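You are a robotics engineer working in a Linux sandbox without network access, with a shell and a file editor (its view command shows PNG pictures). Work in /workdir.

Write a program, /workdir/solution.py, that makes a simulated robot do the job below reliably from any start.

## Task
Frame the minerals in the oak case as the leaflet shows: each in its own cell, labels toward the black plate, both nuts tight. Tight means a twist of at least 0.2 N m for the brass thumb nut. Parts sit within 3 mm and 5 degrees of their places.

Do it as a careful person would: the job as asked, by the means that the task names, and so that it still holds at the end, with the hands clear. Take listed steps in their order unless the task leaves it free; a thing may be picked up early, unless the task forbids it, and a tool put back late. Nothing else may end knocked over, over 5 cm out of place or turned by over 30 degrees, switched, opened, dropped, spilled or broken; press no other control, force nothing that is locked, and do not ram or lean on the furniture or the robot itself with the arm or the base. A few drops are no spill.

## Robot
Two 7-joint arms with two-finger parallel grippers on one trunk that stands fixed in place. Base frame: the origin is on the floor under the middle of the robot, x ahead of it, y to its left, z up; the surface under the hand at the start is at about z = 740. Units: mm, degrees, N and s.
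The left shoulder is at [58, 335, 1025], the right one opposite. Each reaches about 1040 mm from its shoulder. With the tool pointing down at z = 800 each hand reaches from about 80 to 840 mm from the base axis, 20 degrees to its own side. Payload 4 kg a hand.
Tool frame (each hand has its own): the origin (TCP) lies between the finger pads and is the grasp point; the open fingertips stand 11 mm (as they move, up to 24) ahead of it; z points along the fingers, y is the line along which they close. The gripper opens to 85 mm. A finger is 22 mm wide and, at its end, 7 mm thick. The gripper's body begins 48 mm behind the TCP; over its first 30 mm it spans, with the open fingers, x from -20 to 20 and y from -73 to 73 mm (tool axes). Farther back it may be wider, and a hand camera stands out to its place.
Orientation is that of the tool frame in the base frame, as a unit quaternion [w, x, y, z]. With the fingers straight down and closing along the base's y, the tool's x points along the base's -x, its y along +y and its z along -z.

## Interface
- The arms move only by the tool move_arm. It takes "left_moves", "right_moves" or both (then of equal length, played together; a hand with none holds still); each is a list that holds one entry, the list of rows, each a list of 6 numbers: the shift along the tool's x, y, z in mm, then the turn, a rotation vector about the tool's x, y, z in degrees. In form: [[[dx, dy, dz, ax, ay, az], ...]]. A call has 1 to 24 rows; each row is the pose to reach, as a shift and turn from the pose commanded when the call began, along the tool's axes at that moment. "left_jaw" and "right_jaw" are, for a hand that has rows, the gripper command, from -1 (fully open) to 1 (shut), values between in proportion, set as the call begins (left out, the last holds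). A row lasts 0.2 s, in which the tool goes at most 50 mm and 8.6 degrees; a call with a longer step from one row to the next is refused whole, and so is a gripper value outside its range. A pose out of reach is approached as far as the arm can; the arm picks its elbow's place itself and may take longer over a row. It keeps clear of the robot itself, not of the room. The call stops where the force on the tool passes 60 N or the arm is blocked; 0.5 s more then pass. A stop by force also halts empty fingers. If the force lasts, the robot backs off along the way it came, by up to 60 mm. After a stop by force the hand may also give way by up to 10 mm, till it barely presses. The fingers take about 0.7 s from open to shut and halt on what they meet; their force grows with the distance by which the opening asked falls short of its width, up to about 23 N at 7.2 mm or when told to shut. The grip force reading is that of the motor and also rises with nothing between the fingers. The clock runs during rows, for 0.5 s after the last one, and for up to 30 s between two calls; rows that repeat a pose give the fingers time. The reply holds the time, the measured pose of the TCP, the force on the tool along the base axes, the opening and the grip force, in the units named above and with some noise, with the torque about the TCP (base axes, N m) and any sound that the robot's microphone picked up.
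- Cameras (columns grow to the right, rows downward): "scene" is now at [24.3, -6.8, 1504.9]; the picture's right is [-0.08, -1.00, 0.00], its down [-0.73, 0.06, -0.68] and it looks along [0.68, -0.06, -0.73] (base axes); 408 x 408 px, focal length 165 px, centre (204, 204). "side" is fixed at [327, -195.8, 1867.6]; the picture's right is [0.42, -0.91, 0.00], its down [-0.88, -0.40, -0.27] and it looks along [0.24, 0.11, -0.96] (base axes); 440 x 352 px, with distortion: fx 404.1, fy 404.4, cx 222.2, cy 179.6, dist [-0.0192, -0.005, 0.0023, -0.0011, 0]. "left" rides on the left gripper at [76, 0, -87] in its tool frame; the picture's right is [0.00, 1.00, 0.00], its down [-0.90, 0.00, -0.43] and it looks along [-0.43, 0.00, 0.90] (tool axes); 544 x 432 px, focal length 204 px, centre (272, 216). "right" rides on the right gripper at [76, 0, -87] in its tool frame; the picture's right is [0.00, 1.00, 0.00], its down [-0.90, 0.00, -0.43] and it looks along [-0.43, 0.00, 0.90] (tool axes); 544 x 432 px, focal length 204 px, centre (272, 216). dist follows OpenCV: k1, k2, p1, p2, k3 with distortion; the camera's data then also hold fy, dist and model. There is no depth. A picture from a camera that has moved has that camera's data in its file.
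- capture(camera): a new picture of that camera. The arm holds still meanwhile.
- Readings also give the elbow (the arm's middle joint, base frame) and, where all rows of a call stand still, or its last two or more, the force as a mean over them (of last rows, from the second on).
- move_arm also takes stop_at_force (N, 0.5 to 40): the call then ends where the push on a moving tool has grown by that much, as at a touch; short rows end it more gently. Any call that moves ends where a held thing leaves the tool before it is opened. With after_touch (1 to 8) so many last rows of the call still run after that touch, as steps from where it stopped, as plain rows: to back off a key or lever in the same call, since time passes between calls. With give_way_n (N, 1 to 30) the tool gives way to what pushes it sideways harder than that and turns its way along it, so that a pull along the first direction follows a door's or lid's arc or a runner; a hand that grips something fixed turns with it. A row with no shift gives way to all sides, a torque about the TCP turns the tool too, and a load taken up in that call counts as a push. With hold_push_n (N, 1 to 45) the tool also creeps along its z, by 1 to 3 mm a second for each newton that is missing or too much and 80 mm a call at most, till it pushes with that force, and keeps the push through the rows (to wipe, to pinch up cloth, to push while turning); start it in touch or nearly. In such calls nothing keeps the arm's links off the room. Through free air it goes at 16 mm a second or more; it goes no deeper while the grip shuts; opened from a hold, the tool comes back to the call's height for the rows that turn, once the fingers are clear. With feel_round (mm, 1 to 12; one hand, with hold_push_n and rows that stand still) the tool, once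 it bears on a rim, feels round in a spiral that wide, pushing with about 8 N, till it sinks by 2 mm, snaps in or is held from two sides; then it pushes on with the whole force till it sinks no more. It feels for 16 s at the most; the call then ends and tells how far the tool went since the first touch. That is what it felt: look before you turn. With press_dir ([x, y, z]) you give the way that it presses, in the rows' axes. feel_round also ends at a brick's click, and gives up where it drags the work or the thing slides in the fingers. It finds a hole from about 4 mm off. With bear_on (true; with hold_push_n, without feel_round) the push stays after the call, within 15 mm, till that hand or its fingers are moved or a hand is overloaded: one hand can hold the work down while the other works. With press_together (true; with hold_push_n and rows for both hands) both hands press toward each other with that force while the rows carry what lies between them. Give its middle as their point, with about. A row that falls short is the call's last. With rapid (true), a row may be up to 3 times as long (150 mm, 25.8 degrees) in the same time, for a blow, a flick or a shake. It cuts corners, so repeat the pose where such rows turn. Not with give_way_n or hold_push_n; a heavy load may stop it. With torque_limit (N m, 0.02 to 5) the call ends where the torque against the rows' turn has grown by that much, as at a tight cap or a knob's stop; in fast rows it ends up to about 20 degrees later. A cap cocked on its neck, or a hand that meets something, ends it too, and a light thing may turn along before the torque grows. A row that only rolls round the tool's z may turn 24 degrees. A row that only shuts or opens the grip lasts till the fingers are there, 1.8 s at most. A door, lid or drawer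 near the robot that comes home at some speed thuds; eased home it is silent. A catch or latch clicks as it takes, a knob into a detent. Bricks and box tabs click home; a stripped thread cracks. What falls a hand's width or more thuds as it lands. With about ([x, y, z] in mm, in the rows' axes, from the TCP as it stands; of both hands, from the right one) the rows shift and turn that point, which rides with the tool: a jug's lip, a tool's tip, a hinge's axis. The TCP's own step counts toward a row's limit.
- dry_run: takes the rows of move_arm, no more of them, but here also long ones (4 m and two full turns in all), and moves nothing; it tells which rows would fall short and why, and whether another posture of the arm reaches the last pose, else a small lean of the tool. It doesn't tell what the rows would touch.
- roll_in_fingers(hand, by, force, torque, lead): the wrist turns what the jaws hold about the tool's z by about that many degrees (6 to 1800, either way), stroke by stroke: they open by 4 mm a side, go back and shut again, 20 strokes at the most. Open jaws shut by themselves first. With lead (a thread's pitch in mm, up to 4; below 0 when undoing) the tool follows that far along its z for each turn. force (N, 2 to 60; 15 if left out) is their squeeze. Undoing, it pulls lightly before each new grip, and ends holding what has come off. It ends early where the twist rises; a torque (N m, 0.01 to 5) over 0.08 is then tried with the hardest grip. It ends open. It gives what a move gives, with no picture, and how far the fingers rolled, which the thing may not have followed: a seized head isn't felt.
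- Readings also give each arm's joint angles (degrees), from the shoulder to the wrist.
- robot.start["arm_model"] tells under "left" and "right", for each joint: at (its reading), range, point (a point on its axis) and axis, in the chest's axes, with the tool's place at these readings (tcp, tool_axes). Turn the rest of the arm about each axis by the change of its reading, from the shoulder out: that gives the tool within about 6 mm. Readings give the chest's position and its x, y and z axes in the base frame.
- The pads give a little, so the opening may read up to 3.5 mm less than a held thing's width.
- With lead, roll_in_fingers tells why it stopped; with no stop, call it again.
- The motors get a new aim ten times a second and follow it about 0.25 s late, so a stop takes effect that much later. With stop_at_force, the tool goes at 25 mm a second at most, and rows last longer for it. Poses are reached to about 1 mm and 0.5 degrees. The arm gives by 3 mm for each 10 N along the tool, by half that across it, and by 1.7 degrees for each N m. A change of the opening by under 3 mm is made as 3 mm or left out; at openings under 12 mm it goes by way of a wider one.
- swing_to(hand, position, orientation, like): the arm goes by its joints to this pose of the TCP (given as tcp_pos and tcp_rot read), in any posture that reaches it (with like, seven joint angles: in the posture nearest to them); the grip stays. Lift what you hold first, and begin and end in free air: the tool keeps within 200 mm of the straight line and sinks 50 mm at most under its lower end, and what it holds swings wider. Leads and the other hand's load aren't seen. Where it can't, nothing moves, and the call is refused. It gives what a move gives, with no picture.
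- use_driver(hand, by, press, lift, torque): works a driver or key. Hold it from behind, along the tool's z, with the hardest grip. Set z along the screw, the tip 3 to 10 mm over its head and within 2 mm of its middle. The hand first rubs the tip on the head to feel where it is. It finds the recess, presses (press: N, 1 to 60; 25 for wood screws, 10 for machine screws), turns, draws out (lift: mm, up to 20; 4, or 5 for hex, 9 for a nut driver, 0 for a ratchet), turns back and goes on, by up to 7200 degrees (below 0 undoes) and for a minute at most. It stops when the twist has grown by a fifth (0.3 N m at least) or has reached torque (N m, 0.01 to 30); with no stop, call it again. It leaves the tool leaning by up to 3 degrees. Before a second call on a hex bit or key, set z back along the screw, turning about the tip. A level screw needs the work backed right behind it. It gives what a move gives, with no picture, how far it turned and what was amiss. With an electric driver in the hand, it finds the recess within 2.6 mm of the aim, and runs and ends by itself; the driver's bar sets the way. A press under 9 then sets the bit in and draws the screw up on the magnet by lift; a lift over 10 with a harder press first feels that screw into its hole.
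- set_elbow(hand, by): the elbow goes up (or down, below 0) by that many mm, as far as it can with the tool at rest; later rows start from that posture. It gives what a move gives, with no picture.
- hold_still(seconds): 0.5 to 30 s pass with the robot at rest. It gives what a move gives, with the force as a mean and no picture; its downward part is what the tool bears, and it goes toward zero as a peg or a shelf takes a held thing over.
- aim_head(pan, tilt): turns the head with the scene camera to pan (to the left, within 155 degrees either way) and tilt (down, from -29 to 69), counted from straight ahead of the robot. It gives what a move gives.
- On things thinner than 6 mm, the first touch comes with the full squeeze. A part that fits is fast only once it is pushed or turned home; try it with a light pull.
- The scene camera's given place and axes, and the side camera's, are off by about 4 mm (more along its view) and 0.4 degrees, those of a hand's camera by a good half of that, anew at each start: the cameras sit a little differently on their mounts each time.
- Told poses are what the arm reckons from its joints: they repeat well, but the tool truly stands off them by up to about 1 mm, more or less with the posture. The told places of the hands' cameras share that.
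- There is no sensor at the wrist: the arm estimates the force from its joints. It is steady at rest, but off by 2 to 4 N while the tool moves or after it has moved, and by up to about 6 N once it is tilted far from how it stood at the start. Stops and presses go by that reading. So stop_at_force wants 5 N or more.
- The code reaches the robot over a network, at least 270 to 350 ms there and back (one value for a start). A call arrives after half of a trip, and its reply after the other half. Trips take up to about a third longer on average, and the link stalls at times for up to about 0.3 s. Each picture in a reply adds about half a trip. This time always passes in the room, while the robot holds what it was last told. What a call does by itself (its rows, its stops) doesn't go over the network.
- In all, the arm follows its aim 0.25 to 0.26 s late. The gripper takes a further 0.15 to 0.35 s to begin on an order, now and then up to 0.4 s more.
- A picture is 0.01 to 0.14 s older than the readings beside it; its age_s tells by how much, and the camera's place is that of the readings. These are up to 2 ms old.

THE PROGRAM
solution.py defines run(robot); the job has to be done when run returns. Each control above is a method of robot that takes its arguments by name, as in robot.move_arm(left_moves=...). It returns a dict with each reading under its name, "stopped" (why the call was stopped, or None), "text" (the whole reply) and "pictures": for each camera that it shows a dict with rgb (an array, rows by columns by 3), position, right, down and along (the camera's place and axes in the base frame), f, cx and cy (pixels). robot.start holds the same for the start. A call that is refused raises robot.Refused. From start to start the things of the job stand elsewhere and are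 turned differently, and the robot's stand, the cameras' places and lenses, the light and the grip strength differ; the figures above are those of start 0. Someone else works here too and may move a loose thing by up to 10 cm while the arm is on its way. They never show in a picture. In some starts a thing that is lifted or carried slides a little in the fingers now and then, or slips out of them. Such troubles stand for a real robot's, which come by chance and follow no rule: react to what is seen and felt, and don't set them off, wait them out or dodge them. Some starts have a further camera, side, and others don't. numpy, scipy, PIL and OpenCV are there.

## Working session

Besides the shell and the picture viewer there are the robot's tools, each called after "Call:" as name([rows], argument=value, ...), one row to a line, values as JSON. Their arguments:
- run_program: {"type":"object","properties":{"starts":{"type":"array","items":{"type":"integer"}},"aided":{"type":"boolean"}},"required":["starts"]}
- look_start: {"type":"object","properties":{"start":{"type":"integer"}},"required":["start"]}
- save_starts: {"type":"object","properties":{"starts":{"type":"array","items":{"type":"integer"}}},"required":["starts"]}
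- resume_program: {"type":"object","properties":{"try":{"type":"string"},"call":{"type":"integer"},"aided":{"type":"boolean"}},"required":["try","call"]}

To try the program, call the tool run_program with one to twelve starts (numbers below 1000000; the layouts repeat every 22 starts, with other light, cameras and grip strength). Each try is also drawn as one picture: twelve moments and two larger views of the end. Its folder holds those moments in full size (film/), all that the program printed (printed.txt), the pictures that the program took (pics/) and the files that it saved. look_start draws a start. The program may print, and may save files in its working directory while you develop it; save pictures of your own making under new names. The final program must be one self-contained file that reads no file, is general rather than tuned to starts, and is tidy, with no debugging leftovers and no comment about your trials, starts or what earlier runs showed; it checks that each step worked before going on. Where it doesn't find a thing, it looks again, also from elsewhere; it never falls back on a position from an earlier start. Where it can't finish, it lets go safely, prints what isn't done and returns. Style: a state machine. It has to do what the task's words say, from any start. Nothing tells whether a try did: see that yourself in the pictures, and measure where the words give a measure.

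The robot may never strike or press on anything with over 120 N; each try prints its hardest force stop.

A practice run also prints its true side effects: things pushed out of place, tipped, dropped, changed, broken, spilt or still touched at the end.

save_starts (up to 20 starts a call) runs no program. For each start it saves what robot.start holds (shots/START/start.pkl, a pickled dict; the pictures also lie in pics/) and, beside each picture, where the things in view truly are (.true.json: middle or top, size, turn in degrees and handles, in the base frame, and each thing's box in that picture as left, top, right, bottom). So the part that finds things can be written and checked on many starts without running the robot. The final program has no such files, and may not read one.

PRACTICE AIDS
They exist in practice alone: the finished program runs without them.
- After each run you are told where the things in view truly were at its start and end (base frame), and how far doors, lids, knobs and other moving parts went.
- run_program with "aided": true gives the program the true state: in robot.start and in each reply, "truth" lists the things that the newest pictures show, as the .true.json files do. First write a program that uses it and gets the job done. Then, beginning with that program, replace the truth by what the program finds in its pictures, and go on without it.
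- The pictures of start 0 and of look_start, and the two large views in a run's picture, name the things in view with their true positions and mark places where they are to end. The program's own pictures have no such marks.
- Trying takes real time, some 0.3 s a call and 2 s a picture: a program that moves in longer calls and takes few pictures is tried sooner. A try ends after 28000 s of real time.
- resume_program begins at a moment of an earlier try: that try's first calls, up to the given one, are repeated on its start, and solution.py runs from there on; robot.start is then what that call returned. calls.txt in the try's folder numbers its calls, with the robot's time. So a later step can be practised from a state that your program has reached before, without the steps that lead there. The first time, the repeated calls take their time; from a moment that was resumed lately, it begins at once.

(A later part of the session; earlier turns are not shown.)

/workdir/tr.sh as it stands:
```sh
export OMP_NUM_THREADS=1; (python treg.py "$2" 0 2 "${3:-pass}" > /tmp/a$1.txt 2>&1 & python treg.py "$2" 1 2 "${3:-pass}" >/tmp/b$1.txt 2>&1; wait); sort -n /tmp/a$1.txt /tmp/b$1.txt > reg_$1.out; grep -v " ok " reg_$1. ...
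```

Call:
run_program(starts=[200,211,212,213,214,215,216,217,218,219,220,221], aided=true)

```text
start 200: the program ran to its end; ended at 2137 s after 686 calls; force stops 0; side effects: none; picture: runs/044_start200/film.png
truly, at the start (base frame, mm): oak specimen case middle [641.0, 111.0, 784.0], turned -81.0 degrees; long divider middle [764.0, 131.0, 760.0], turned -81.0 degrees; short divider middle [793.0, 297.0, 760.0], turned -81.0 degrees; short divider middle [818.0, 139.0, 760.0], turned -81.0 degrees; short divider middle [843.0, -19.0, 760.0], turned -81.0 degrees; amethyst specimen middle [601.0, 511.0, 767.0], turned -78.0 degrees; pyrite specimen middle [541.0, 323.0, 766.0], turned -85.0 degrees; malachite specimen middle [701.0, 438.0, 766.0], turned -79.0 degrees; rose quartz specimen middle [514.0, 497.0, 767.0], turned -76.0 degrees; jasper specimen middle [628.0, 337.0, 766.0], turned -83.0 degrees; lapis specimen middle [715.0, 351.0, 766.0], turned -77.0 degrees; calcite specimen middle [527.0, 410.0, 767.0], turned -86.0 degrees; obsidian specimen middle [614.0, 424.0, 767.0], turned -80.0 degrees; glazed oak front middle [754.0, -220.0, 756.0], turned 9.0 degrees; brass thumb nut middle [640.0, -107.0, 756.0], turned -81.0 degrees; brass thumb nut middle [714.0, -95.0, 756.0], turned -81.0 degrees
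truly, at the end (base frame, mm): oak specimen case middle [640.0, 111.0, 784.0], turned -81.0 degrees; long divider middle [640.0, 111.0, 766.0], turned -81.0 degrees; short divider middle [630.0, 172.0, 766.0], turned 9.0 degrees; short divider middle [641.0, 111.0, 766.0], turned 9.0 degrees; short divider middle [650.0, 50.0, 766.0], turned 9.0 degrees; amethyst specimen middle [657.0, 207.0, 773.0], turned -81.0 degrees; pyrite specimen middle [668.0, 146.0, 772.0], turned -81.0 degrees; malachite specimen middle [676.0, 85.0, 772.0], turned -81.0 degrees; rose quartz specimen middle [686.0, 23.0, 773.0], turned -81.0 degrees; jasper specimen middle [596.0, 197.0, 772.0], turned -81.0 degrees; lapis specimen middle [606.0, 137.0, 772.0], turned -81.0 degrees; calcite specimen middle [615.0, 75.0, 773.0], turned -81.0 degrees; obsidian specimen middle [625.0, 14.0, 773.0], turned -81.0 degrees; glazed oak front middle [640.0, 112.0, 802.0], turned 99.0 degrees; brass thumb nut middle [619.0, 245.0, 816.0], turned -87.0 degrees; brass thumb nut middle [662.0, -23.0, 816.0], turned -84.0 degrees
The amethyst slipped out of the fingers.
The jasper slipped out of the fingers.
The lapis slipped out of the fingers.
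The case is filled and closed, and both nuts are tight.
VERDICT OK
calls 685, pictures 178, 2925 s real, tries [1, 1, 1, 1, 4, 1, 2, 1, 2, 2, 1, 1, 1, 2, 1] surveys 6

start 211: the program ran to its end; ended at 2024 s after 653 calls; force stops 0; side effects: none; picture: runs/044_start211/film.png
truly, at the start (base frame, mm): oak specimen case middle [593.0, -171.0, 784.0], turned -95.0 degrees; long divider middle [717.0, -182.0, 760.0], turned -95.0 degrees; short divider middle [785.0, -27.0, 760.0], turned -95.0 degrees; short divider middle [772.0, -186.0, 760.0], turned -95.0 degrees; short divider middle [759.0, -346.0, 760.0], turned -95.0 degrees; amethyst specimen middle [649.0, 226.0, 767.0], turned -92.0 degrees; pyrite specimen middle [547.0, 58.0, 766.0], turned -99.0 degrees; malachite specimen middle [729.0, 131.0, 766.0], turned -93.0 degrees; rose quartz specimen middle [561.0, 234.0, 767.0], turned -90.0 degrees; jasper specimen middle [634.0, 51.0, 766.0], turned -97.0 degrees; lapis specimen middle [722.0, 44.0, 766.0], turned -91.0 degrees; calcite specimen middle [554.0, 146.0, 767.0], turned -100.0 degrees; obsidian specimen middle [642.0, 139.0, 767.0], turned -94.0 degrees; glazed oak front middle [624.0, -520.0, 756.0], turned -5.0 degrees; brass thumb nut middle [540.0, -383.0, 756.0], turned -95.0 degrees; brass thumb nut middle [615.0, -389.0, 756.0], turned -95.0 degrees
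truly, at the end (base frame, mm): oak specimen case middle [593.0, -171.0, 784.0], turned -95.0 degrees; long divider middle [593.0, -172.0, 766.0], turned -95.0 degrees; short divider middle [598.0, -110.0, 766.0], turned 175.0 degrees; short divider middle [593.0, -172.0, 766.0], turned 175.0 degrees; short divider middle [588.0, -233.0, 766.0], turned 175.0 degrees; amethyst specimen middle [632.0, -82.0, 773.0], turned -94.0 degrees; pyrite specimen middle [627.0, -144.0, 772.0], turned -96.0 degrees; malachite specimen middle [621.0, -205.0, 772.0], turned -95.0 degrees; rose quartz specimen middle [617.0, -267.0, 773.0], turned -95.0 degrees; jasper specimen middle [570.0, -76.0, 772.0], turned -94.0 degrees; lapis specimen middle [565.0, -139.0, 772.0], turned -95.0 degrees; calcite specimen middle [560.0, -200.0, 773.0], turned -95.0 degrees; obsidian specimen middle [554.0, -262.0, 773.0], turned -95.0 degrees; glazed oak front middle [593.0, -171.0, 802.0], turned 85.0 degrees; brass thumb nut middle [605.0, -36.0, 816.0], turned -109.0 degrees; brass thumb nut middle [581.0, -307.0, 816.0], turned -109.0 degrees
The pyrite slipped out of the fingers.
The lapis slipped out of the fingers.
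The case is filled and closed, and both nuts are tight.
VERDICT OK
calls 652, pictures 160, 2806 s real, tries [1, 1, 1, 1, 1, 3, 1, 2, 1, 3, 1, 1, 1, 1, 1] surveys 5

start 212: the program ran to its end; ended at 1723 s after 568 calls; force stops 0; side effects: none; picture: runs/044_start212/film.png
truly, at the start (base frame, mm): oak specimen case middle [582.0, -71.0, 784.0], turned -89.0 degrees; long divider middle [707.0, -69.0, 760.0], turned -89.0 degrees; short divider middle [759.0, 92.0, 760.0], turned -89.0 degrees; short divider middle [762.0, -68.0, 760.0], turned -89.0 degrees; short divider middle [765.0, -228.0, 760.0], turned -89.0 degrees; amethyst specimen middle [598.0, 331.0, 767.0], turned -86.0 degrees; pyrite specimen middle [513.0, 153.0, 766.0], turned -93.0 degrees; malachite specimen middle [687.0, 244.0, 766.0], turned -87.0 degrees; rose quartz specimen middle [510.0, 329.0, 767.0], turned -84.0 degrees; jasper specimen middle [601.0, 155.0, 766.0], turned -91.0 degrees; lapis specimen middle [689.0, 156.0, 766.0], turned -85.0 degrees; calcite specimen middle [511.0, 241.0, 767.0], turned -94.0 degrees; obsidian specimen middle [599.0, 243.0, 767.0], turned -88.0 degrees; glazed oak front middle [648.0, -415.0, 756.0], turned 1.0 degrees; brass thumb nut middle [551.0, -286.0, 756.0], turned -89.0 degrees; brass thumb nut middle [626.0, -285.0, 756.0], turned -89.0 degrees
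truly, at the end (base frame, mm): oak specimen case middle [582.0, -71.0, 784.0], turned -89.0 degrees; long divider middle [582.0, -71.0, 766.0], turned -89.0 degrees; short divider middle [580.0, -8.0, 766.0], turned 1.0 degrees; short divider middle [582.0, -70.0, 766.0], turned -179.0 degrees; short divider middle [583.0, -132.0, 766.0], turned -179.0 degrees; amethyst specimen middle [612.0, 24.0, 773.0], turned -89.0 degrees; pyrite specimen middle [613.0, -39.0, 772.0], turned -89.0 degrees; malachite specimen middle [614.0, -101.0, 772.0], turned -89.0 degrees; rose quartz specimen middle [614.0, -163.0, 773.0], turned -89.0 degrees; jasper specimen middle [550.0, 22.0, 772.0], turned -89.0 degrees; lapis specimen middle [551.0, -40.0, 772.0], turned -89.0 degrees; calcite specimen middle [551.0, -102.0, 773.0], turned -89.0 degrees; obsidian specimen middle [552.0, -164.0, 773.0], turned -89.0 degrees; glazed oak front middle [581.0, -70.0, 802.0], turned 91.0 degrees; brass thumb nut middle [579.0, 65.0, 816.0], turned -104.0 degrees; brass thumb nut middle [584.0, -207.0, 816.0], turned -103.0 degrees
The lapis slipped out of the fingers.
The obsidian slipped out of the fingers.
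The case is filled and closed, and both nuts are tight.
VERDICT OK
calls 567, pictures 148, 2423 s real, tries [1, 1, 1, 1, 1, 1, 1, 1, 1, 3, 1, 2, 1, 1, 1] surveys 4

start 213: the program ran to its end; ended at 1565 s after 520 calls; force stops 0; side effects: none; picture: runs/044_start213/film.png
truly, at the start (base frame, mm): oak specimen case middle [561.0, -51.0, 784.0], turned -93.0 degrees; long divider middle [686.0, -59.0, 760.0], turned -93.0 degrees; short divider middle [751.0, 98.0, 760.0], turned -93.0 degrees; short divider middle [741.0, -62.0, 760.0], turned -93.0 degrees; short divider middle [731.0, -222.0, 760.0], turned -93.0 degrees; amethyst specimen middle [609.0, 348.0, 767.0], turned -90.0 degrees; pyrite specimen middle [510.0, 177.0, 766.0], turned -97.0 degrees; malachite specimen middle [691.0, 254.0, 766.0], turned -91.0 degrees; rose quartz specimen middle [521.0, 353.0, 767.0], turned -88.0 degrees; jasper specimen middle [598.0, 172.0, 766.0], turned -95.0 degrees; lapis specimen middle [686.0, 167.0, 766.0], turned -89.0 degrees; calcite specimen middle [515.0, 265.0, 767.0], turned -98.0 degrees; obsidian specimen middle [603.0, 260.0, 767.0], turned -92.0 degrees; glazed oak front middle [600.0, -399.0, 756.0], turned -3.0 degrees; brass thumb nut middle [513.0, -264.0, 756.0], turned -93.0 degrees; brass thumb nut middle [588.0, -268.0, 756.0], turned -93.0 degrees
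truly, at the end (base frame, mm): oak specimen case middle [562.0, -51.0, 784.0], turned -94.0 degrees; long divider middle [562.0, -52.0, 766.0], turned -93.0 degrees; short divider middle [566.0, 11.0, 766.0], turned -4.0 degrees; short divider middle [562.0, -52.0, 766.0], turned -4.0 degrees; short divider middle [558.0, -113.0, 766.0], turned 176.0 degrees; amethyst specimen middle [599.0, 39.0, 773.0], turned -93.0 degrees; pyrite specimen middle [595.0, -23.0, 772.0], turned -94.0 degrees; malachite specimen middle [592.0, -84.0, 772.0], turned -94.0 degrees; rose quartz specimen middle [587.0, -146.0, 773.0], turned -93.0 degrees; jasper specimen middle [537.0, 42.0, 772.0], turned -93.0 degrees; lapis specimen middle [533.0, -19.0, 772.0], turned -93.0 degrees; calcite specimen middle [530.0, -81.0, 773.0], turned -94.0 degrees; obsidian specimen middle [525.0, -142.0, 773.0], turned -94.0 degrees; glazed oak front middle [562.0, -51.0, 802.0], turned 86.0 degrees; brass thumb nut middle [570.0, 84.0, 816.0], turned -105.0 degrees; brass thumb nut middle [553.0, -187.0, 816.0], turned -107.0 degrees
The long divider slipped out of the fingers.
The short divider slipped out of the fingers.
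The case is filled and closed, and both nuts are tight.
VERDICT OK
calls 519, pictures 130, 2182 s real, tries [2, 1, 2, 1, 1, 1, 1, 1, 1, 1, 1, 1, 1, 1, 1] surveys 3

start 214: the program ran to its end; ended at 3050 s after 1002 calls; force stops 0; side effects: none; picture: runs/044_start214/film.png
truly, at the start (base frame, mm): oak specimen case middle [576.0, -52.0, 784.0], turned -101.0 degrees; long divider middle [698.0, -76.0, 760.0], turned -101.0 degrees; short divider middle [783.0, 70.0, 760.0], turned -101.0 degrees; short divider middle [752.0, -87.0, 760.0], turned -101.0 degrees; short divider middle [721.0, -244.0, 760.0], turned -101.0 degrees; amethyst specimen middle [677.0, 337.0, 767.0], turned -98.0 degrees; pyrite specimen middle [556.0, 182.0, 766.0], turned -105.0 degrees; malachite specimen middle [746.0, 233.0, 766.0], turned -99.0 degrees; rose quartz specimen middle [590.0, 354.0, 767.0], turned -96.0 degrees; jasper specimen middle [642.0, 164.0, 766.0], turned -103.0 degrees; lapis specimen middle [729.0, 147.0, 766.0], turned -97.0 degrees; calcite specimen middle [573.0, 268.0, 767.0], turned -106.0 degrees; obsidian specimen middle [660.0, 251.0, 767.0], turned -100.0 degrees; glazed oak front middle [567.0, -402.0, 756.0], turned -11.0 degrees; brass thumb nut middle [499.0, -256.0, 756.0], turned -101.0 degrees; brass thumb nut middle [573.0, -270.0, 756.0], turned -101.0 degrees
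truly, at the end (base frame, mm): oak specimen case middle [576.0, -52.0, 784.0], turned -101.0 degrees; long divider middle [576.0, -52.0, 766.0], turned -101.0 degrees; short divider middle [588.0, 10.0, 766.0], turned 169.0 degrees; short divider middle [576.0, -52.0, 766.0], turned 169.0 degrees; short divider middle [564.0, -112.0, 766.0], turned -11.0 degrees; amethyst specimen middle [625.0, 33.0, 773.0], turned -101.0 degrees; pyrite specimen middle [613.0, -28.0, 772.0], turned -101.0 degrees; malachite specimen middle [600.0, -88.0, 772.0], turned -102.0 degrees; rose quartz specimen middle [588.0, -149.0, 773.0], turned -101.0 degrees; jasper specimen middle [565.0, 45.0, 772.0], turned -101.0 degrees; lapis specimen middle [550.0, -13.0, 772.0], turned -101.0 degrees; calcite specimen middle [540.0, -77.0, 773.0], turned -102.0 degrees; obsidian specimen middle [528.0, -137.0, 773.0], turned -101.0 degrees; glazed oak front middle [576.0, -52.0, 802.0], turned 79.0 degrees; brass thumb nut middle [602.0, 82.0, 816.0], turned -128.0 degrees; brass thumb nut middle [549.0, -185.0, 816.0], turned -173.0 degrees
The long divider slipped out of the fingers.
The short divider slipped out of the fingers.
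The lapis slipped out of the fingers.
The thumb nut slipped out of the fingers.
The case is filled and closed, and both nuts are tight.
VERDICT BAD lapis 3mm 0deg
calls 1001, pictures 245, 4445 s real, tries [3, 3, 1, 1, 2, 1, 2, 2, 1, 4, 1, 1, 1, 1, 3] surveys 10

start 215: the program ran to its end; ended at 1125 s after 475 calls; force stops 0; side effects: none; picture: runs/044_start215/film.png
truly, at the start (base frame, mm): oak specimen case middle [587.0, -118.0, 784.0], turned -91.0 degrees; long divider middle [712.0, -122.0, 760.0], turned -91.0 degrees; short divider middle [771.0, 37.0, 760.0], turned -91.0 degrees; short divider middle [767.0, -123.0, 760.0], turned -91.0 degrees; short divider middle [763.0, -283.0, 760.0], turned -91.0 degrees; amethyst specimen middle [621.0, 282.0, 767.0], turned -88.0 degrees; pyrite specimen middle [528.0, 108.0, 766.0], turned -95.0 degrees; malachite specimen middle [706.0, 192.0, 766.0], turned -89.0 degrees; rose quartz specimen middle [533.0, 284.0, 767.0], turned -86.0 degrees; jasper specimen middle [616.0, 106.0, 766.0], turned -93.0 degrees; lapis specimen middle [704.0, 104.0, 766.0], turned -87.0 degrees; calcite specimen middle [530.0, 196.0, 767.0], turned -96.0 degrees; obsidian specimen middle [618.0, 194.0, 767.0], turned -90.0 degrees; glazed oak front middle [638.0, -465.0, 756.0], turned -1.0 degrees; brass thumb nut middle [547.0, -333.0, 756.0], turned -91.0 degrees; brass thumb nut middle [622.0, -334.0, 756.0], turned -91.0 degrees
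truly, at the end (base frame, mm): oak specimen case middle [587.0, -118.0, 784.0], turned -91.0 degrees; long divider middle [587.0, -119.0, 766.0], turned -91.0 degrees; short divider middle [589.0, -57.0, 766.0], turned -1.0 degrees; short divider middle [588.0, -118.0, 766.0], turned 179.0 degrees; short divider middle [585.0, -181.0, 766.0], turned 179.0 degrees; amethyst specimen middle [621.0, -27.0, 773.0], turned -91.0 degrees; pyrite specimen middle [619.0, -87.0, 772.0], turned -91.0 degrees; malachite specimen middle [616.0, -150.0, 772.0], turned -91.0 degrees; rose quartz specimen middle [616.0, -212.0, 773.0], turned -92.0 degrees; jasper specimen middle [559.0, -25.0, 772.0], turned -91.0 degrees; lapis specimen middle [558.0, -87.0, 772.0], turned -90.0 degrees; calcite specimen middle [556.0, -148.0, 773.0], turned -92.0 degrees; obsidian specimen middle [554.0, -211.0, 773.0], turned -91.0 degrees; glazed oak front middle [636.0, -357.0, 780.0], turned 31.0 degrees; brass thumb nut middle [547.0, -333.0, 756.0], turned -91.0 degrees; brass thumb nut middle [622.0, -334.0, 756.0], turned -91.0 degrees
The glazed front slipped out of the fingers.
Traceback (most recent call last):
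  File "solution.py", line 2162, in run
    try: JOB.run()
         ~~~~~~~^^
  File "solution.py", line 1393, in run
    state = state()
  File "solution.py", line 2093, in traced
    r=f(self)
  File "solution.py", line 1479, in seek
    found = self.find_fallen(views, spot)
  File "solution.py", line 1945, in find_fallen
    for merit, share, T, shape in locate(views, part.kind.tumbled, np.r_[spot, self.board], self.bench, self.obstacles()):
                                  ~~~~~~^^^^^^^^^^^^^^^^^^^^^^^^^^^^^^^^^^^^^^^^^^^^^^^^^^^^^^^^^^^^^^^^^^^^^^^^^^^^^^^^^
  File "solution.py", line 2072, in locate
    r=sorted(_loc(views,shapes,spot,bench,obs),key=lambda e:-e.merit); T=[t for v in views for t in PICS[v.id]['truth'] or [] if JOB.part.name.split()[-1][:4] in t['name'] and JOB.part.name[:4] in t['name']]
             ~~~~^^^^^^^^^^^^^^^^^^^^^^^^^^^^^
  File "solution.py", line 1012, in locate
    poses, scores = climb(views, shape, poses[chosen], random)
                    ~~~~~^^^^^^^^^^^^^^^^^^^^^^^^^^^^^^^^^^^^^
  File "solution.py", line 973, in climb
    scores = rank(views, shape, tried.reshape(-1, 4, 4)).reshape(len(poses), -1)
ValueError: cannot reshape array of size 0 into shape (0,newaxis)

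VERDICT BAD glazed front 248mm -58deg, thumb nut 359mm 0deg, thumb nut 106mm 0deg
calls 474, pictures 129, 1467 s real, tries [1, 1, 1, 1, 1, 1, 1, 2, 1, 1, 1, 1, 1, 0, 0] surveys 3

start 216: the program ran to its end; ended at 986 s after 420 calls; force stops 0; side effects: none; picture: runs/044_start216/film.png
truly, at the start (base frame, mm): oak specimen case middle [530.0, -116.0, 784.0], turned -100.0 degrees; long divider middle [653.0, -138.0, 760.0], turned -100.0 degrees; short divider middle [735.0, 10.0, 760.0], turned -100.0 degrees; short divider middle [707.0, -147.0, 760.0], turned -100.0 degrees; short divider middle [680.0, -305.0, 760.0], turned -100.0 degrees; amethyst specimen middle [622.0, 275.0, 767.0], turned -97.0 degrees; pyrite specimen middle [505.0, 117.0, 766.0], turned -104.0 degrees; malachite specimen middle [693.0, 173.0, 766.0], turned -98.0 degrees; rose quartz specimen middle [535.0, 290.0, 767.0], turned -95.0 degrees; jasper specimen middle [592.0, 102.0, 766.0], turned -102.0 degrees; lapis specimen middle [678.0, 86.0, 766.0], turned -96.0 degrees; calcite specimen middle [520.0, 203.0, 767.0], turned -105.0 degrees; obsidian specimen middle [607.0, 188.0, 767.0], turned -99.0 degrees; glazed oak front middle [530.0, -466.0, 756.0], turned -10.0 degrees; brass thumb nut middle [459.0, -322.0, 756.0], turned -100.0 degrees; brass thumb nut middle [533.0, -335.0, 756.0], turned -100.0 degrees
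truly, at the end (base frame, mm): oak specimen case middle [530.0, -116.0, 784.0], turned -100.0 degrees; long divider middle [530.0, -116.0, 766.0], turned -100.0 degrees; short divider middle [541.0, -55.0, 766.0], turned 170.0 degrees; short divider middle [530.0, -117.0, 766.0], turned 170.0 degrees; short divider middle [520.0, -177.0, 766.0], turned 170.0 degrees; amethyst specimen middle [577.0, -31.0, 773.0], turned -99.0 degrees; pyrite specimen middle [567.0, -92.0, 772.0], turned -100.0 degrees; malachite specimen middle [555.0, -153.0, 772.0], turned -100.0 degrees; rose quartz specimen middle [545.0, -213.0, 773.0], turned -100.0 degrees; jasper specimen middle [516.0, -20.0, 772.0], turned -99.0 degrees; lapis specimen middle [506.0, -80.0, 772.0], turned -100.0 degrees; calcite specimen middle [495.0, -142.0, 773.0], turned -100.0 degrees; obsidian specimen middle [484.0, -203.0, 773.0], turned -100.0 degrees; glazed oak front middle [537.0, -405.0, 764.0], turned 8.0 degrees; brass thumb nut middle [459.0, -322.0, 756.0], turned -100.0 degrees; brass thumb nut middle [533.0, -335.0, 756.0], turned -100.0 degrees
The glazed front slipped out of the fingers.
Traceback (most recent call last):
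  File "solution.py", line 2162, in run
    try: JOB.run()
         ~~~~~~~^^
  File "solution.py", line 1393, in run
    state = state()
  File "solution.py", line 2093, in traced
    r=f(self)
  File "solution.py", line 1479, in seek
    found = self.find_fallen(views, spot)
  File "solution.py", line 1945, in find_fallen
    for merit, share, T, shape in locate(views, part.kind.tumbled, np.r_[spot, self.board], self.bench, self.obstacles()):
                                  ~~~~~~^^^^^^^^^^^^^^^^^^^^^^^^^^^^^^^^^^^^^^^^^^^^^^^^^^^^^^^^^^^^^^^^^^^^^^^^^^^^^^^^^
  File "solution.py", line 2072, in locate
    r=sorted(_loc(views,shapes,spot,bench,obs),key=lambda e:-e.merit); T=[t for v in views for t in PICS[v.id]['truth'] or [] if JOB.part.name.split()[-1][:4] in t['name'] and JOB.part.name[:4] in t['name']]
             ~~~~^^^^^^^^^^^^^^^^^^^^^^^^^^^^^
  File "solution.py", line 1012, in locate
    poses, scores = climb(views, shape, poses[chosen], random)
                    ~~~~~^^^^^^^^^^^^^^^^^^^^^^^^^^^^^^^^^^^^^
  File "solution.py", line 973, in climb
    scores = rank(views, shape, tried.reshape(-1, 4, 4)).reshape(len(poses), -1)
ValueError: cannot reshape array of size 0 into shape (0,newaxis)

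VERDICT BAD glazed front 293mm -72deg, thumb nut 358mm 0deg, thumb nut 105mm 0deg
calls 419, pictures 111, 1252 s real, tries [1, 1, 1, 1, 1, 1, 1, 1, 1, 1, 1, 1, 1, 0, 0] surveys 2

start 217: the program ran to its end; ended at 2112 s after 644 calls; force stops 0; side effects: none; picture: runs/044_start217/film.png
truly, at the start (base frame, mm): oak specimen case middle [579.0, -140.0, 784.0], turned -90.0 degrees; long divider middle [704.0, -140.0, 760.0], turned -90.0 degrees; short divider middle [758.0, 20.0, 760.0], turned -90.0 degrees; short divider middle [759.0, -140.0, 760.0], turned -90.0 degrees; short divider middle [759.0, -300.0, 760.0], turned -90.0 degrees; amethyst specimen middle [600.0, 261.0, 767.0], turned -87.0 degrees; pyrite specimen middle [513.0, 85.0, 766.0], turned -94.0 degrees; malachite specimen middle [689.0, 173.0, 766.0], turned -88.0 degrees; rose quartz specimen middle [512.0, 261.0, 767.0], turned -85.0 degrees; jasper specimen middle [601.0, 85.0, 766.0], turned -92.0 degrees; lapis specimen middle [689.0, 85.0, 766.0], turned -86.0 degrees; calcite specimen middle [513.0, 173.0, 767.0], turned -95.0 degrees; obsidian specimen middle [601.0, 173.0, 767.0], turned -89.0 degrees; glazed oak front middle [640.0, -485.0, 756.0], turned 0.0 degrees; brass thumb nut middle [544.0, -355.0, 756.0], turned -90.0 degrees; brass thumb nut middle [619.0, -355.0, 756.0], turned -90.0 degrees
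truly, at the end (base frame, mm): oak specimen case middle [578.0, -140.0, 784.0], turned -90.0 degrees; long divider middle [579.0, -140.0, 766.0], turned -90.0 degrees; short divider middle [579.0, -77.0, 766.0], turned 180.0 degrees; short divider middle [578.0, -140.0, 766.0], turned 180.0 degrees; short divider middle [578.0, -201.0, 766.0], turned 180.0 degrees; amethyst specimen middle [611.0, -47.0, 773.0], turned -90.0 degrees; pyrite specimen middle [611.0, -108.0, 772.0], turned -90.0 degrees; malachite specimen middle [609.0, -170.0, 772.0], turned -90.0 degrees; rose quartz specimen middle [610.0, -233.0, 773.0], turned -90.0 degrees; jasper specimen middle [548.0, -47.0, 772.0], turned -90.0 degrees; lapis specimen middle [548.0, -108.0, 772.0], turned -90.0 degrees; calcite specimen middle [548.0, -170.0, 773.0], turned -90.0 degrees; obsidian specimen middle [548.0, -232.0, 773.0], turned -90.0 degrees; glazed oak front middle [578.0, -139.0, 802.0], turned 90.0 degrees; brass thumb nut middle [579.0, -4.0, 816.0], turned -102.0 degrees; brass thumb nut middle [578.0, -276.0, 816.0], turned -102.0 degrees
The short divider slipped out of the fingers.
The short divider slipped out of the fingers.
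The case is filled and closed, and both nuts are tight.
VERDICT OK
calls 643, pictures 166, 2839 s real, tries [1, 3, 1, 3, 1, 1, 1, 1, 1, 1, 1, 1, 1, 1, 1] surveys 5

start 218: the program ran to its end; ended at 2085 s after 684 calls; force stops 0; side effects: none; picture: runs/044_start218/film.png
truly, at the start (base frame, mm): oak specimen case middle [565.0, 28.0, 784.0], turned -84.0 degrees; long divider middle [689.0, 40.0, 760.0], turned -84.0 degrees; short divider middle [729.0, 204.0, 760.0], turned -84.0 degrees; short divider middle [744.0, 45.0, 760.0], turned -84.0 degrees; short divider middle [760.0, -114.0, 760.0], turned -84.0 degrees; amethyst specimen middle [549.0, 429.0, 767.0], turned -81.0 degrees; pyrite specimen middle [478.0, 245.0, 766.0], turned -88.0 degrees; malachite specimen middle [645.0, 350.0, 766.0], turned -82.0 degrees; rose quartz specimen middle [461.0, 420.0, 767.0], turned -79.0 degrees; jasper specimen middle [566.0, 254.0, 766.0], turned -86.0 degrees; lapis specimen middle [654.0, 262.0, 766.0], turned -80.0 degrees; calcite specimen middle [470.0, 333.0, 767.0], turned -89.0 degrees; obsidian specimen middle [557.0, 341.0, 767.0], turned -83.0 degrees; glazed oak front middle [658.0, -310.0, 756.0], turned 6.0 degrees; brass thumb nut middle [551.0, -190.0, 756.0], turned -84.0 degrees; brass thumb nut middle [626.0, -183.0, 756.0], turned -84.0 degrees
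truly, at the end (base frame, mm): oak specimen case middle [563.0, 28.0, 784.0], turned -85.0 degrees; long divider middle [563.0, 28.0, 766.0], turned -85.0 degrees; short divider middle [558.0, 90.0, 766.0], turned 5.0 degrees; short divider middle [563.0, 28.0, 766.0], turned 5.0 degrees; short divider middle [569.0, -34.0, 766.0], turned -175.0 degrees; amethyst specimen middle [587.0, 123.0, 773.0], turned -85.0 degrees; pyrite specimen middle [592.0, 62.0, 772.0], turned -84.0 degrees; malachite specimen middle [595.0, 0.0, 772.0], turned -85.0 degrees; rose quartz specimen middle [602.0, -62.0, 773.0], turned -85.0 degrees; jasper specimen middle [525.0, 118.0, 772.0], turned -85.0 degrees; lapis specimen middle [531.0, 56.0, 772.0], turned -85.0 degrees; calcite specimen middle [535.0, -5.0, 773.0], turned -85.0 degrees; obsidian specimen middle [540.0, -67.0, 773.0], turned -85.0 degrees; glazed oak front middle [563.0, 29.0, 802.0], turned 95.0 degrees; brass thumb nut middle [552.0, 164.0, 816.0], turned -95.0 degrees; brass thumb nut middle [575.0, -107.0, 816.0], turned -96.0 degrees
The long divider slipped out of the fingers.
The lapis slipped out of the fingers.
The obsidian slipped out of the fingers.
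The thumb nut slipped out of the fingers.
The case is filled and closed, and both nuts are tight.
VERDICT OK
calls 683, pictures 172, 3335 s real, tries [2, 1, 1, 1, 1, 1, 1, 1, 1, 2, 1, 3, 1, 1, 3] surveys 6

start 219: the program ran to its end; ended at 3103 s after 896 calls; force stops 0; side effects: pressed on wallx- with the arm or base; picture: runs/044_start219/film.png
truly, at the start (base frame, mm): oak specimen case middle [591.0, -118.0, 784.0], turned -95.0 degrees; long divider middle [715.0, -129.0, 760.0], turned -95.0 degrees; short divider middle [784.0, 26.0, 760.0], turned -95.0 degrees; short divider middle [770.0, -134.0, 760.0], turned -95.0 degrees; short divider middle [756.0, -293.0, 760.0], turned -95.0 degrees; amethyst specimen middle [649.0, 280.0, 767.0], turned -92.0 degrees; pyrite specimen middle [546.0, 112.0, 766.0], turned -99.0 degrees; malachite specimen middle [729.0, 184.0, 766.0], turned -93.0 degrees; rose quartz specimen middle [562.0, 288.0, 767.0], turned -90.0 degrees; jasper specimen middle [634.0, 105.0, 766.0], turned -97.0 degrees; lapis specimen middle [721.0, 97.0, 766.0], turned -91.0 degrees; calcite specimen middle [554.0, 200.0, 767.0], turned -100.0 degrees; obsidian specimen middle [642.0, 192.0, 767.0], turned -94.0 degrees; glazed oak front middle [620.0, -466.0, 756.0], turned -5.0 degrees; brass thumb nut middle [537.0, -329.0, 756.0], turned -95.0 degrees; brass thumb nut middle [611.0, -335.0, 756.0], turned -95.0 degrees
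truly, at the end (base frame, mm): oak specimen case middle [591.0, -117.0, 784.0], turned -95.0 degrees; long divider middle [591.0, -118.0, 766.0], turned -95.0 degrees; short divider middle [597.0, -56.0, 766.0], turned 175.0 degrees; short divider middle [591.0, -118.0, 766.0], turned 175.0 degrees; short divider middle [586.0, -179.0, 766.0], turned -5.0 degrees; amethyst specimen middle [632.0, -27.0, 773.0], turned -95.0 degrees; pyrite specimen middle [626.0, -89.0, 772.0], turned -95.0 degrees; malachite specimen middle [620.0, -151.0, 772.0], turned -95.0 degrees; rose quartz specimen middle [614.0, -213.0, 773.0], turned -95.0 degrees; jasper specimen middle [569.0, -22.0, 772.0], turned -95.0 degrees; lapis specimen middle [564.0, -84.0, 772.0], turned -94.0 degrees; calcite specimen middle [558.0, -145.0, 773.0], turned -96.0 degrees; obsidian specimen middle [553.0, -207.0, 773.0], turned -96.0 degrees; glazed oak front middle [592.0, -118.0, 802.0], turned 85.0 degrees; brass thumb nut middle [603.0, 18.0, 816.0], turned -112.0 degrees; brass thumb nut middle [579.0, -253.0, 816.0], turned -112.0 degrees
The short divider slipped out of the fingers.
The amethyst slipped out of the fingers.
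The amethyst slipped out of the fingers.
The case is filled and closed, and both nuts are tight.
VERDICT OK
calls 894, pictures 249, 4374 s real, tries [1, 3, 1, 1, 5, 1, 3, 2, 1, 1, 1, 1, 1, 1, 1] surveys 11

start 220: the program ran to its end; ended at 2303 s after 747 calls; force stops 0; side effects: none; picture: runs/044_start220/film.png
truly, at the start (base frame, mm): oak specimen case middle [563.0, -104.0, 784.0], turned -89.0 degrees; long divider middle [688.0, -102.0, 760.0], turned -89.0 degrees; short divider middle [741.0, 59.0, 760.0], turned -89.0 degrees; short divider middle [743.0, -101.0, 760.0], turned -89.0 degrees; short divider middle [746.0, -261.0, 760.0], turned -89.0 degrees; amethyst specimen middle [580.0, 297.0, 767.0], turned -86.0 degrees; pyrite specimen middle [495.0, 120.0, 766.0], turned -93.0 degrees; malachite specimen middle [670.0, 211.0, 766.0], turned -87.0 degrees; rose quartz specimen middle [492.0, 296.0, 767.0], turned -84.0 degrees; jasper specimen middle [583.0, 121.0, 766.0], turned -91.0 degrees; lapis specimen middle [671.0, 123.0, 766.0], turned -85.0 degrees; calcite specimen middle [494.0, 208.0, 767.0], turned -94.0 degrees; obsidian specimen middle [582.0, 209.0, 767.0], turned -88.0 degrees; glazed oak front middle [629.0, -448.0, 756.0], turned 1.0 degrees; brass thumb nut middle [532.0, -320.0, 756.0], turned -89.0 degrees; brass thumb nut middle [607.0, -318.0, 756.0], turned -89.0 degrees
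truly, at the end (base frame, mm): oak specimen case middle [563.0, -104.0, 784.0], turned -89.0 degrees; long divider middle [563.0, -104.0, 766.0], turned -89.0 degrees; short divider middle [562.0, -42.0, 766.0], turned 1.0 degrees; short divider middle [563.0, -104.0, 766.0], turned -179.0 degrees; short divider middle [565.0, -166.0, 766.0], turned -179.0 degrees; amethyst specimen middle [592.0, -11.0, 773.0], turned -89.0 degrees; pyrite specimen middle [594.0, -72.0, 772.0], turned -89.0 degrees; malachite specimen middle [595.0, -135.0, 772.0], turned -89.0 degrees; rose quartz specimen middle [596.0, -197.0, 773.0], turned -89.0 degrees; jasper specimen middle [531.0, -12.0, 772.0], turned -89.0 degrees; lapis specimen middle [532.0, -74.0, 772.0], turned -88.0 degrees; calcite specimen middle [533.0, -135.0, 773.0], turned -89.0 degrees; obsidian specimen middle [534.0, -198.0, 773.0], turned -89.0 degrees; glazed oak front middle [563.0, -103.0, 802.0], turned 91.0 degrees; brass thumb nut middle [561.0, 32.0, 816.0], turned -100.0 degrees; brass thumb nut middle [565.0, -240.0, 816.0], turned -100.0 degrees
The long divider slipped out of the fingers.
The short divider slipped out of the fingers.
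The amethyst slipped out of the fingers.
The pyrite slipped out of the fingers.
The case is filled and closed, and both nuts are tight.
VERDICT OK
calls 746, pictures 198, 3030 s real, tries [3, 1, 3, 1, 2, 2, 2, 2, 1, 1, 1, 1, 1, 1, 1] surveys 8

start 221: the program ran to its end; ended at 1750 s after 565 calls; force stops 0; side effects: none; picture: runs/044_start221/film.png
truly, at the start (base frame, mm): oak specimen case middle [546.0, -33.0, 784.0], turned -92.0 degrees; long divider middle [671.0, -37.0, 760.0], turned -92.0 degrees; short divider middle [731.0, 121.0, 760.0], turned -92.0 degrees; short divider middle [726.0, -39.0, 760.0], turned -92.0 degrees; short divider middle [721.0, -199.0, 760.0], turned -92.0 degrees; amethyst specimen middle [581.0, 367.0, 767.0], turned -89.0 degrees; pyrite specimen middle [488.0, 194.0, 766.0], turned -96.0 degrees; malachite specimen middle [667.0, 276.0, 766.0], turned -90.0 degrees; rose quartz specimen middle [494.0, 370.0, 767.0], turned -87.0 degrees; jasper specimen middle [576.0, 191.0, 766.0], turned -94.0 degrees; lapis specimen middle [664.0, 188.0, 766.0], turned -88.0 degrees; calcite specimen middle [491.0, 282.0, 767.0], turned -97.0 degrees; obsidian specimen middle [579.0, 279.0, 767.0], turned -91.0 degrees; glazed oak front middle [595.0, -380.0, 756.0], turned -2.0 degrees; brass thumb nut middle [504.0, -247.0, 756.0], turned -92.0 degrees; brass thumb nut middle [579.0, -249.0, 756.0], turned -92.0 degrees
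truly, at the end (base frame, mm): oak specimen case middle [546.0, -33.0, 784.0], turned -92.0 degrees; long divider middle [546.0, -33.0, 766.0], turned -92.0 degrees; short divider middle [548.0, 29.0, 766.0], turned -2.0 degrees; short divider middle [546.0, -33.0, 766.0], turned 178.0 degrees; short divider middle [543.0, -95.0, 766.0], turned 178.0 degrees; amethyst specimen middle [580.0, 59.0, 773.0], turned -92.0 degrees; pyrite specimen middle [578.0, -4.0, 772.0], turned -92.0 degrees; malachite specimen middle [576.0, -65.0, 772.0], turned -92.0 degrees; rose quartz specimen middle [574.0, -127.0, 773.0], turned -93.0 degrees; jasper specimen middle [518.0, 61.0, 772.0], turned -91.0 degrees; lapis specimen middle [516.0, -1.0, 772.0], turned -91.0 degrees; calcite specimen middle [514.0, -63.0, 773.0], turned -92.0 degrees; obsidian specimen middle [512.0, -125.0, 773.0], turned -92.0 degrees; glazed oak front middle [546.0, -32.0, 802.0], turned 88.0 degrees; brass thumb nut middle [550.0, 103.0, 816.0], turned -110.0 degrees; brass thumb nut middle [541.0, -169.0, 816.0], turned -108.0 degrees
The short divider slipped out of the fingers.
The lapis slipped out of the fingers.
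The case is filled and closed, and both nuts are tight.
VERDICT OK
calls 564, pictures 149, 2364 s real, tries [1, 1, 1, 3, 1, 1, 1, 1, 1, 2, 1, 1, 1, 1, 1] surveys 4
```

```bash
cd /workdir; cat /tmp/outD.txt | cut -c1-150; python story.py 044_start214 044_start219 | grep -v "^<[a-z ]* FIT> OK$" | cut -c1-900
```

```text
bash: line 353: setsid: command not found
== 044_start214
survey <long  r FIT> draw_out <long  r FIT> LEFT recover survey seek (p37 m581/1.00 [-0 5 26] lean 10; err 1 tilt 10) 
  <long  r RESCUE w4/32 lean 9>0 to 30 -465> survey <long  r FIT> OK
<short r FIT> DROP recover survey seek (p67 m203/0.99 [83 -113 3] lean 93; err 0 tilt 90) (p72 m295/1.00 [83 -113 2] lean 92; err 1 tilt 90) 
  <short r PASS w22.0/34 lean 12>90 to -104 32> hand_over 
  <short l RESCUE w4/32 lean 0>0 to -30 465> survey <short l FIT> OK
<ameth l FIT> draw_out 
  <ameth l ASIDE w23/38 lean 0>0 to 29 405> <ameth l FIT> OK
<malac l FIT> recover survey <malac l FIT> OK
<rose  l FIT> draw_out 
  <rose  l ASIDE w23/38 lean 10>10 to -60 225> <rose  l FIT> OK
<lapis l FIT> draw_out 
  <lapis l ASIDE w23/38 lean 5>5 to 75 210> <lapis l FIT> LEFT recover survey seek (p172 m404/0.79 [29 256 25] lean 131; err 1 tilt 132) (p177 m546/0.87 [29 256 25] lean 131; err 1 tilt 132) 
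  <lapis l RESCUE w8.0/24 lean 11>65 to 119 285> survey <lapis l FIT> OK
<thumb r FIT> DROP recover survey seek (p228 m194/0.80 [9 -171 15] lean 178; err 0 tilt 180) 
  <thumb r RESCUE w26.0/42 lean 44>70 to -1 -420> survey <thumb r FIT> OK

== 044_start219
survey <long  r FIT> OK
<short r FIT> DROP recover survey seek (p37 m327/1.00 [118 -127 11] lean 115; err 1 tilt 115) (p42 m371/1.00 [118 -127 11] lean 115; err 1 tilt 115) 
  <short r PASS w22.0/34 lean 9>90 to -121 107> hand_over 
  <short l RESCUE w4/32 lean 1>0 to -30 465> survey <short l FIT> OK
<ameth l FIT> DROP recover survey seek (p87 m332/0.76 [39 259 28] lean 114; err 1 tilt 115) 
  <ameth l RESCUE w8.0/24 lean 9>65 to 45 465> !! #319 go<carry l 970.9 [630.2 180.5 954]  !! REFUSED swing_to it found no way there;  !! #320 swing<go<carry l 976.2 [647.5 209.9 !! #321 swing<go<carry l 979.0 [661.2 252 1 !! #322 carry l 982.0 [660.9 289.9 1044.8]  !! #323 set_aside l 984.0 [657.7 296 1036.9 !! #324 set_aside l 986.5 [656.3 315.2 1027 survey seek (p100 m-8/0.39 [96 324 25] lean 20; err 189 tilt 133) survey seek (p113 m-12/0.34 [-154 582 15] lean 124; err 425 tilt 133) survey seek (p126 m275/0.76 [251 450 26] lean 132; err 1 tilt 133) (p131 m464/0.76 [251 450 25] lean 132; err 0 tilt 133) 
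  <ameth l RESCUE w8.0/24 lean 33>65 to 105 405> !! #439 go<carry l 1484.1 [718.1 179.8 1104 recover survey seek (p144 m211/0.76 [269 506 26] lean 132; err 1 tilt 133) (p149 m387/0.76 [270 506 25] lean 133; err 1 tilt 133) 
  <ameth l RESCUE w8.0/24 lean 56>65 to 105 465> survey <ameth l FIT> OK
<malac l FIT> recover survey seek (p184 m502/0.91 [111 313 -0] lean 1; err 1 tilt 0) 
  <malac l RESCUE w23/39 lean 1>0 to 75 405> survey <malac l FIT> OK

  <rose  l ASIDE w23/38 lean 0>0 to -60 195> <rose  r FIT> OK
```

```bash
cd /workdir; (nohup bash tr.sh D . > /tmp/outD.txt 2>&1 &); grep -n -E "^  #(31[0-9]|32[0-9]|43[0-9]|44[0-3]) " runs/044_start219/log.txt | sed 's/  */ /g' | cut -c1-230; grep -E "REFUSED|PLAN ameth" runs/044_start219/log.txt | sed 's/  */ /g' | cut -c1-300
```

```text
417: #310 jaws<stand_off<approach_fallen l 952.0 [632.4 120.5 924.2] [ 9.3 -3.7 -52.8] F [-0.1 0.4 0.7] w 23.6 0.0 [24 43 -1 65 10 68 25] 
418: #311 stand_off<approach_fallen l 954.0 [632.5 119.6 871.8] [ 8.9 -3.7 -52.5] F [0. 0.2 1.2] w 23.6 0.0 [24 46 -1 70 10 61 23] 
420: #312 take_hold<grasp l 957.4 [638.9 126.2 817.9] [ 8.9 -3.7 -52.5] F [-2.4 0.9 0.7] w 23.6 0.0 [23 51 0 72 11 54 23] 
421: #313 jaws<take_hold<grasp l 959.8 [639.2 126. 819.4] [ 9.2 -3.8 -52.5] F [-3.1 1.1 3.9] w 8.8 23.7 [23 50 0 72 11 54 23] 
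423: #314 lift l 961.7 [639.9 125.7 843. ] [ 8.9 -3.7 -52.5] F [-0.4 0.1 0.1] w 8.4 24.0 [23 49 -1 70 11 57 24] 
425: #315 carry l 963.5 [639.4 125.9 906.5] [ 8.9 -3.7 -52.5] F [ 0.1 -0.9 -0.6] w 8.4 23.5 [23 45 -1 66 10 66 25] 
426: #316 carry l 964.6 [638.8 125.4 923.2] [ 8.9 -3.6 -52.5] F [-1.4 1.2 -0.2] w 8.4 24.2 [23 44 -1 64 10 68 25] 
427: #317 go<carry l 966.6 [638.8 169.5 916.3] [ -4.2 -14.5 -28.4] F [-0.1 -0.7 -1. ] w 8.4 23.8 [11 36 -3 82 -3 47 17] 
428: #318 go<carry l 968.7 [638.9 212.8 908.2] [-17.3 -24. -3.6] F [ 0.9 0. -0.7] w 8.4 23.6 [ -5 32 -12 99 -22 26 18] 
429: #319 go<carry l 970.9 [630.2 180.5 954. ] [-28.5 -34.8 7.8] F [ -6.2 -13.6 -22.4] w 8.0 24.0 [-23 31 -38 111 -40 5 27] stopped in row 5 (left hand): the arm was blocked (upper arm on something outside) 
431: #320 swing<go<carry l 976.2 [ 647.5 209.9 1099.2] [-14.3 -66.1 -14.9] F [-0.3 -2.4 -1.9] w 8.0 23.7 [-45 25 -64 119 -15 -20 33] stopped in row 1 (left hand): the arm was blocked (upper arm on something outside) 
432: #321 swing<go<carry l 979.0 [ 661.2 252. 1045.8] [-21.1 -57.6 11.2] F [ 3.4 -10.2 -6.2] w 8.0 23.5 [-38 27 -53 119 -26 -20 18] stopped (left hand): the arm was blocked (upper arm on something outside) 
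433: #322 carry l 982.0 [ 660.9 289.9 1044.8] [-17.8 -60.4 12.2] F [-0.4 -3.9 -1.1] w 8.0 23.4 [-40 27 -52 121 -22 -24 16] stopped in row 1 (left hand): the arm was blocked (upper arm on something outside) 
435: #323 set_aside l 984.0 [ 657.7 296. 1036.9] [-17. -60.5 14.3] F [-2.2 0.7 -2.3] w 8.0 24.0 [-39 27 -51 122 -23 -26 15] stopped in row 4 (left hand): the arm was blocked (upper arm on something outside) 
436: #324 set_aside l 986.5 [ 656.3 315.2 1027.3] [-15.6 -61. 17.1] F [-1.6 0.2 -1.8] w 8.0 24.5 [-39 28 -49 124 -24 -30 14] stopped in row 4 (left hand): the arm was blocked (upper arm on something outside) 
438: #325 jaws<release l 990.9 [ 656.3 316.7 1028.3] [-15.5 -61.4 16.8] F [ 0.1 0.6 -0.4] w 16.0 0.1 [-39 28 -50 124 -23 -30 14] 
439: #326 jaws<release l 993.1 [ 656.3 316.7 1028.3] [-15.5 -61.4 16.8] F [ 0.1 0.6 -0.4] w 30.0 0.1 [-39 28 -50 124 -23 -30 14] 
440: #327 release l 996.0 [ 607.3 324.2 1051.1] [-15.3 -61.4 17.2] F [-0.1 -1. -0.2] w 30.0 0.1 [-49 19 -56 130 -19 -26 7] 
442: #328 swing<use<survey l 1001.8 [ 350. 344.7 1030.6] [ 0.1 -0.2 0.1] F [1. 0.6 0.1] w 30.0 0.1 [-17 -1 -13 110 0 70 3] 
443: #329 swing<survey r 1006.4 [ 469.8 -109. 1020.4] [ 0.1 -29.9 0.1] F [-1.5 0.7 0.3] w 85.2 0.1 [ 40 8 -1 110 29 41 -59] 
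559: #430 take_hold<grasp l 1463.8 [870.7 277.3 810.9] [ 25.9 -19.9 -10.1] F [-1.7 0.7 0.4] w 24.0 0.0 [ 14 77 0 23 31 67 -13] 
560: #431 jaws<take_hold<grasp l 1466.7 [870.9 276.9 811.9] [ 26.1 -19.9 -10.1] F [-0.6 0.3 2. ] w 8.8 23.6 [ 14 77 0 23 31 67 -13] 
562: #432 lift l 1468.7 [870.4 277.6 836.5] [ 25.9 -19.8 -10.1] F [-2.3 0.2 -0.7] w 8.4 23.6 [ 14 75 0 21 31 69 -11] 
564: #433 carry l 1470.5 [868.5 278.4 902.2] [ 25.9 -19.8 -10.1] F [-1.4 -0.2 -0.1] w 8.4 24.3 [14 74 -1 13 30 78 -6] 
565: #434 carry l 1472.6 [ 825.3 289.9 1014.8] [ 26. -19.8 -10.1] F [-0.2 0.9 -0.3] w 8.4 23.9 [14 59 -1 25 29 80 -5] 
566: #435 go<carry l 1474.6 [ 792.6 289.4 1008. ] [ 6.5 -27.1 9.4] F [ 1. -0.2 -2.2] w 8.4 24.1 [ 6 44 -5 55 19 57 -25] 
567: #436 go<carry l 1476.8 [ 758.8 291.8 1000.2] [-13.4 -33.4 28.3] F [ 0.5 0.6 -0.8] w 8.4 23.6 [ -5 34 -10 80 6 31 -35] 
568: #437 go<carry l 1478.8 [725.9 293.1 992.4] [-34.2 -38.5 47.2] F [ 1. 1.7 -0.8] w 8.4 24.0 [-25 32 -31 101 -11 2 -35] 
569: #438 keep_elbow_up<go<carry l 1481.8 [725.8 293. 992.2] [-34.2 -38.7 47.1] F [ 1. 1.2 -0.9] w 8.4 23.4 [-20 31 -23 102 -63 5 15] 
570: #439 go<carry l 1484.1 [ 718.1 179.8 1104.6] [-41. -50.6 26.8] F [ -1.6 -49.5 47.4] w 8.0 23.6 [-36 33 -59 104 -42 -10 15] stopped in row 2 (left hand): the arm was blocked (upper arm on something outside) 
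571: #440 swing<go<carry l 1493.5 [692. 296.5 984.2] [-55. -42.4 65.7] F [-0.3 -0.9 0.3] w 0.0 19.7 [ -7 30 -1 121 -148 39 75] 
574: #441 swing<use<survey l 1501.9 [ 350.2 345. 1030. ] [-0.2 0.2 -0.1] F [-0.8 -0.1 -0.8] w 0.0 19.2 [ -1 -1 2 110 0 70 4] 
575: #442 swing<survey r 1506.7 [ 409.8 -139.4 1039.7] [ -0.2 -29.9 -0. ] F [-1.5 0.6 -0.1] w 85.2 0.1 [ 27 -1 -16 117 29 46 -61] 
 PLAN amethyst left aside FIT w 23/38 cost -0.0 tip [ 4. 0. 10.5] pitch 0 tilt 0 lean 0>0 to [31. 93. 6. 0. 0. 0.] yaw pick -2 put -5 slack 136 53
 PLAN amethyst left aside RESCUE w 8.0/24 cost 8.2 tip [20.5 0. 4. ] pitch 0 tilt 15 lean 9>65 to [ 45. 465. 15. -39. 0. -176.] yaw pick -53 put 85 slack 135 417
 REFUSED swing_to it found no way there; nothing moved {'hand': 'left', 'position': [636.6246307264992, 344.9932998185355, 884.7880920267261], 'orientation': [np.float64(0.3954060214885317), np.float64(0.6233030945023738), np.float64(0.5681477084260014), np.float64(0.3638069707477566)], 'like': [-7.
 PLAN amethyst left aside RESCUE w 8.0/24 cost 6.8 tip [24.26 0. 4. ] pitch 0 tilt 15 lean 33>65 to [105. 405. 15. 34. 3. 147.] yaw pick -14 put 75 slack 14 356
 PLAN amethyst left aside RESCUE w 8.0/24 cost 7.5 tip [24.26 0. 4. ] pitch 0 tilt 30 lean 56>65 to [ 105. 465. 15. -28. -19. -147.] yaw pick -96 put 135 slack 161 229
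 PLAN amethyst left aside FIT w 23/38 cost 0.3 tip [ 4. 0. 10.5] pitch 0 tilt 0 lean 0>0 to [31. 93. 6. 0. 0. 0.] yaw pick -154 put -5 slack 57 53
```

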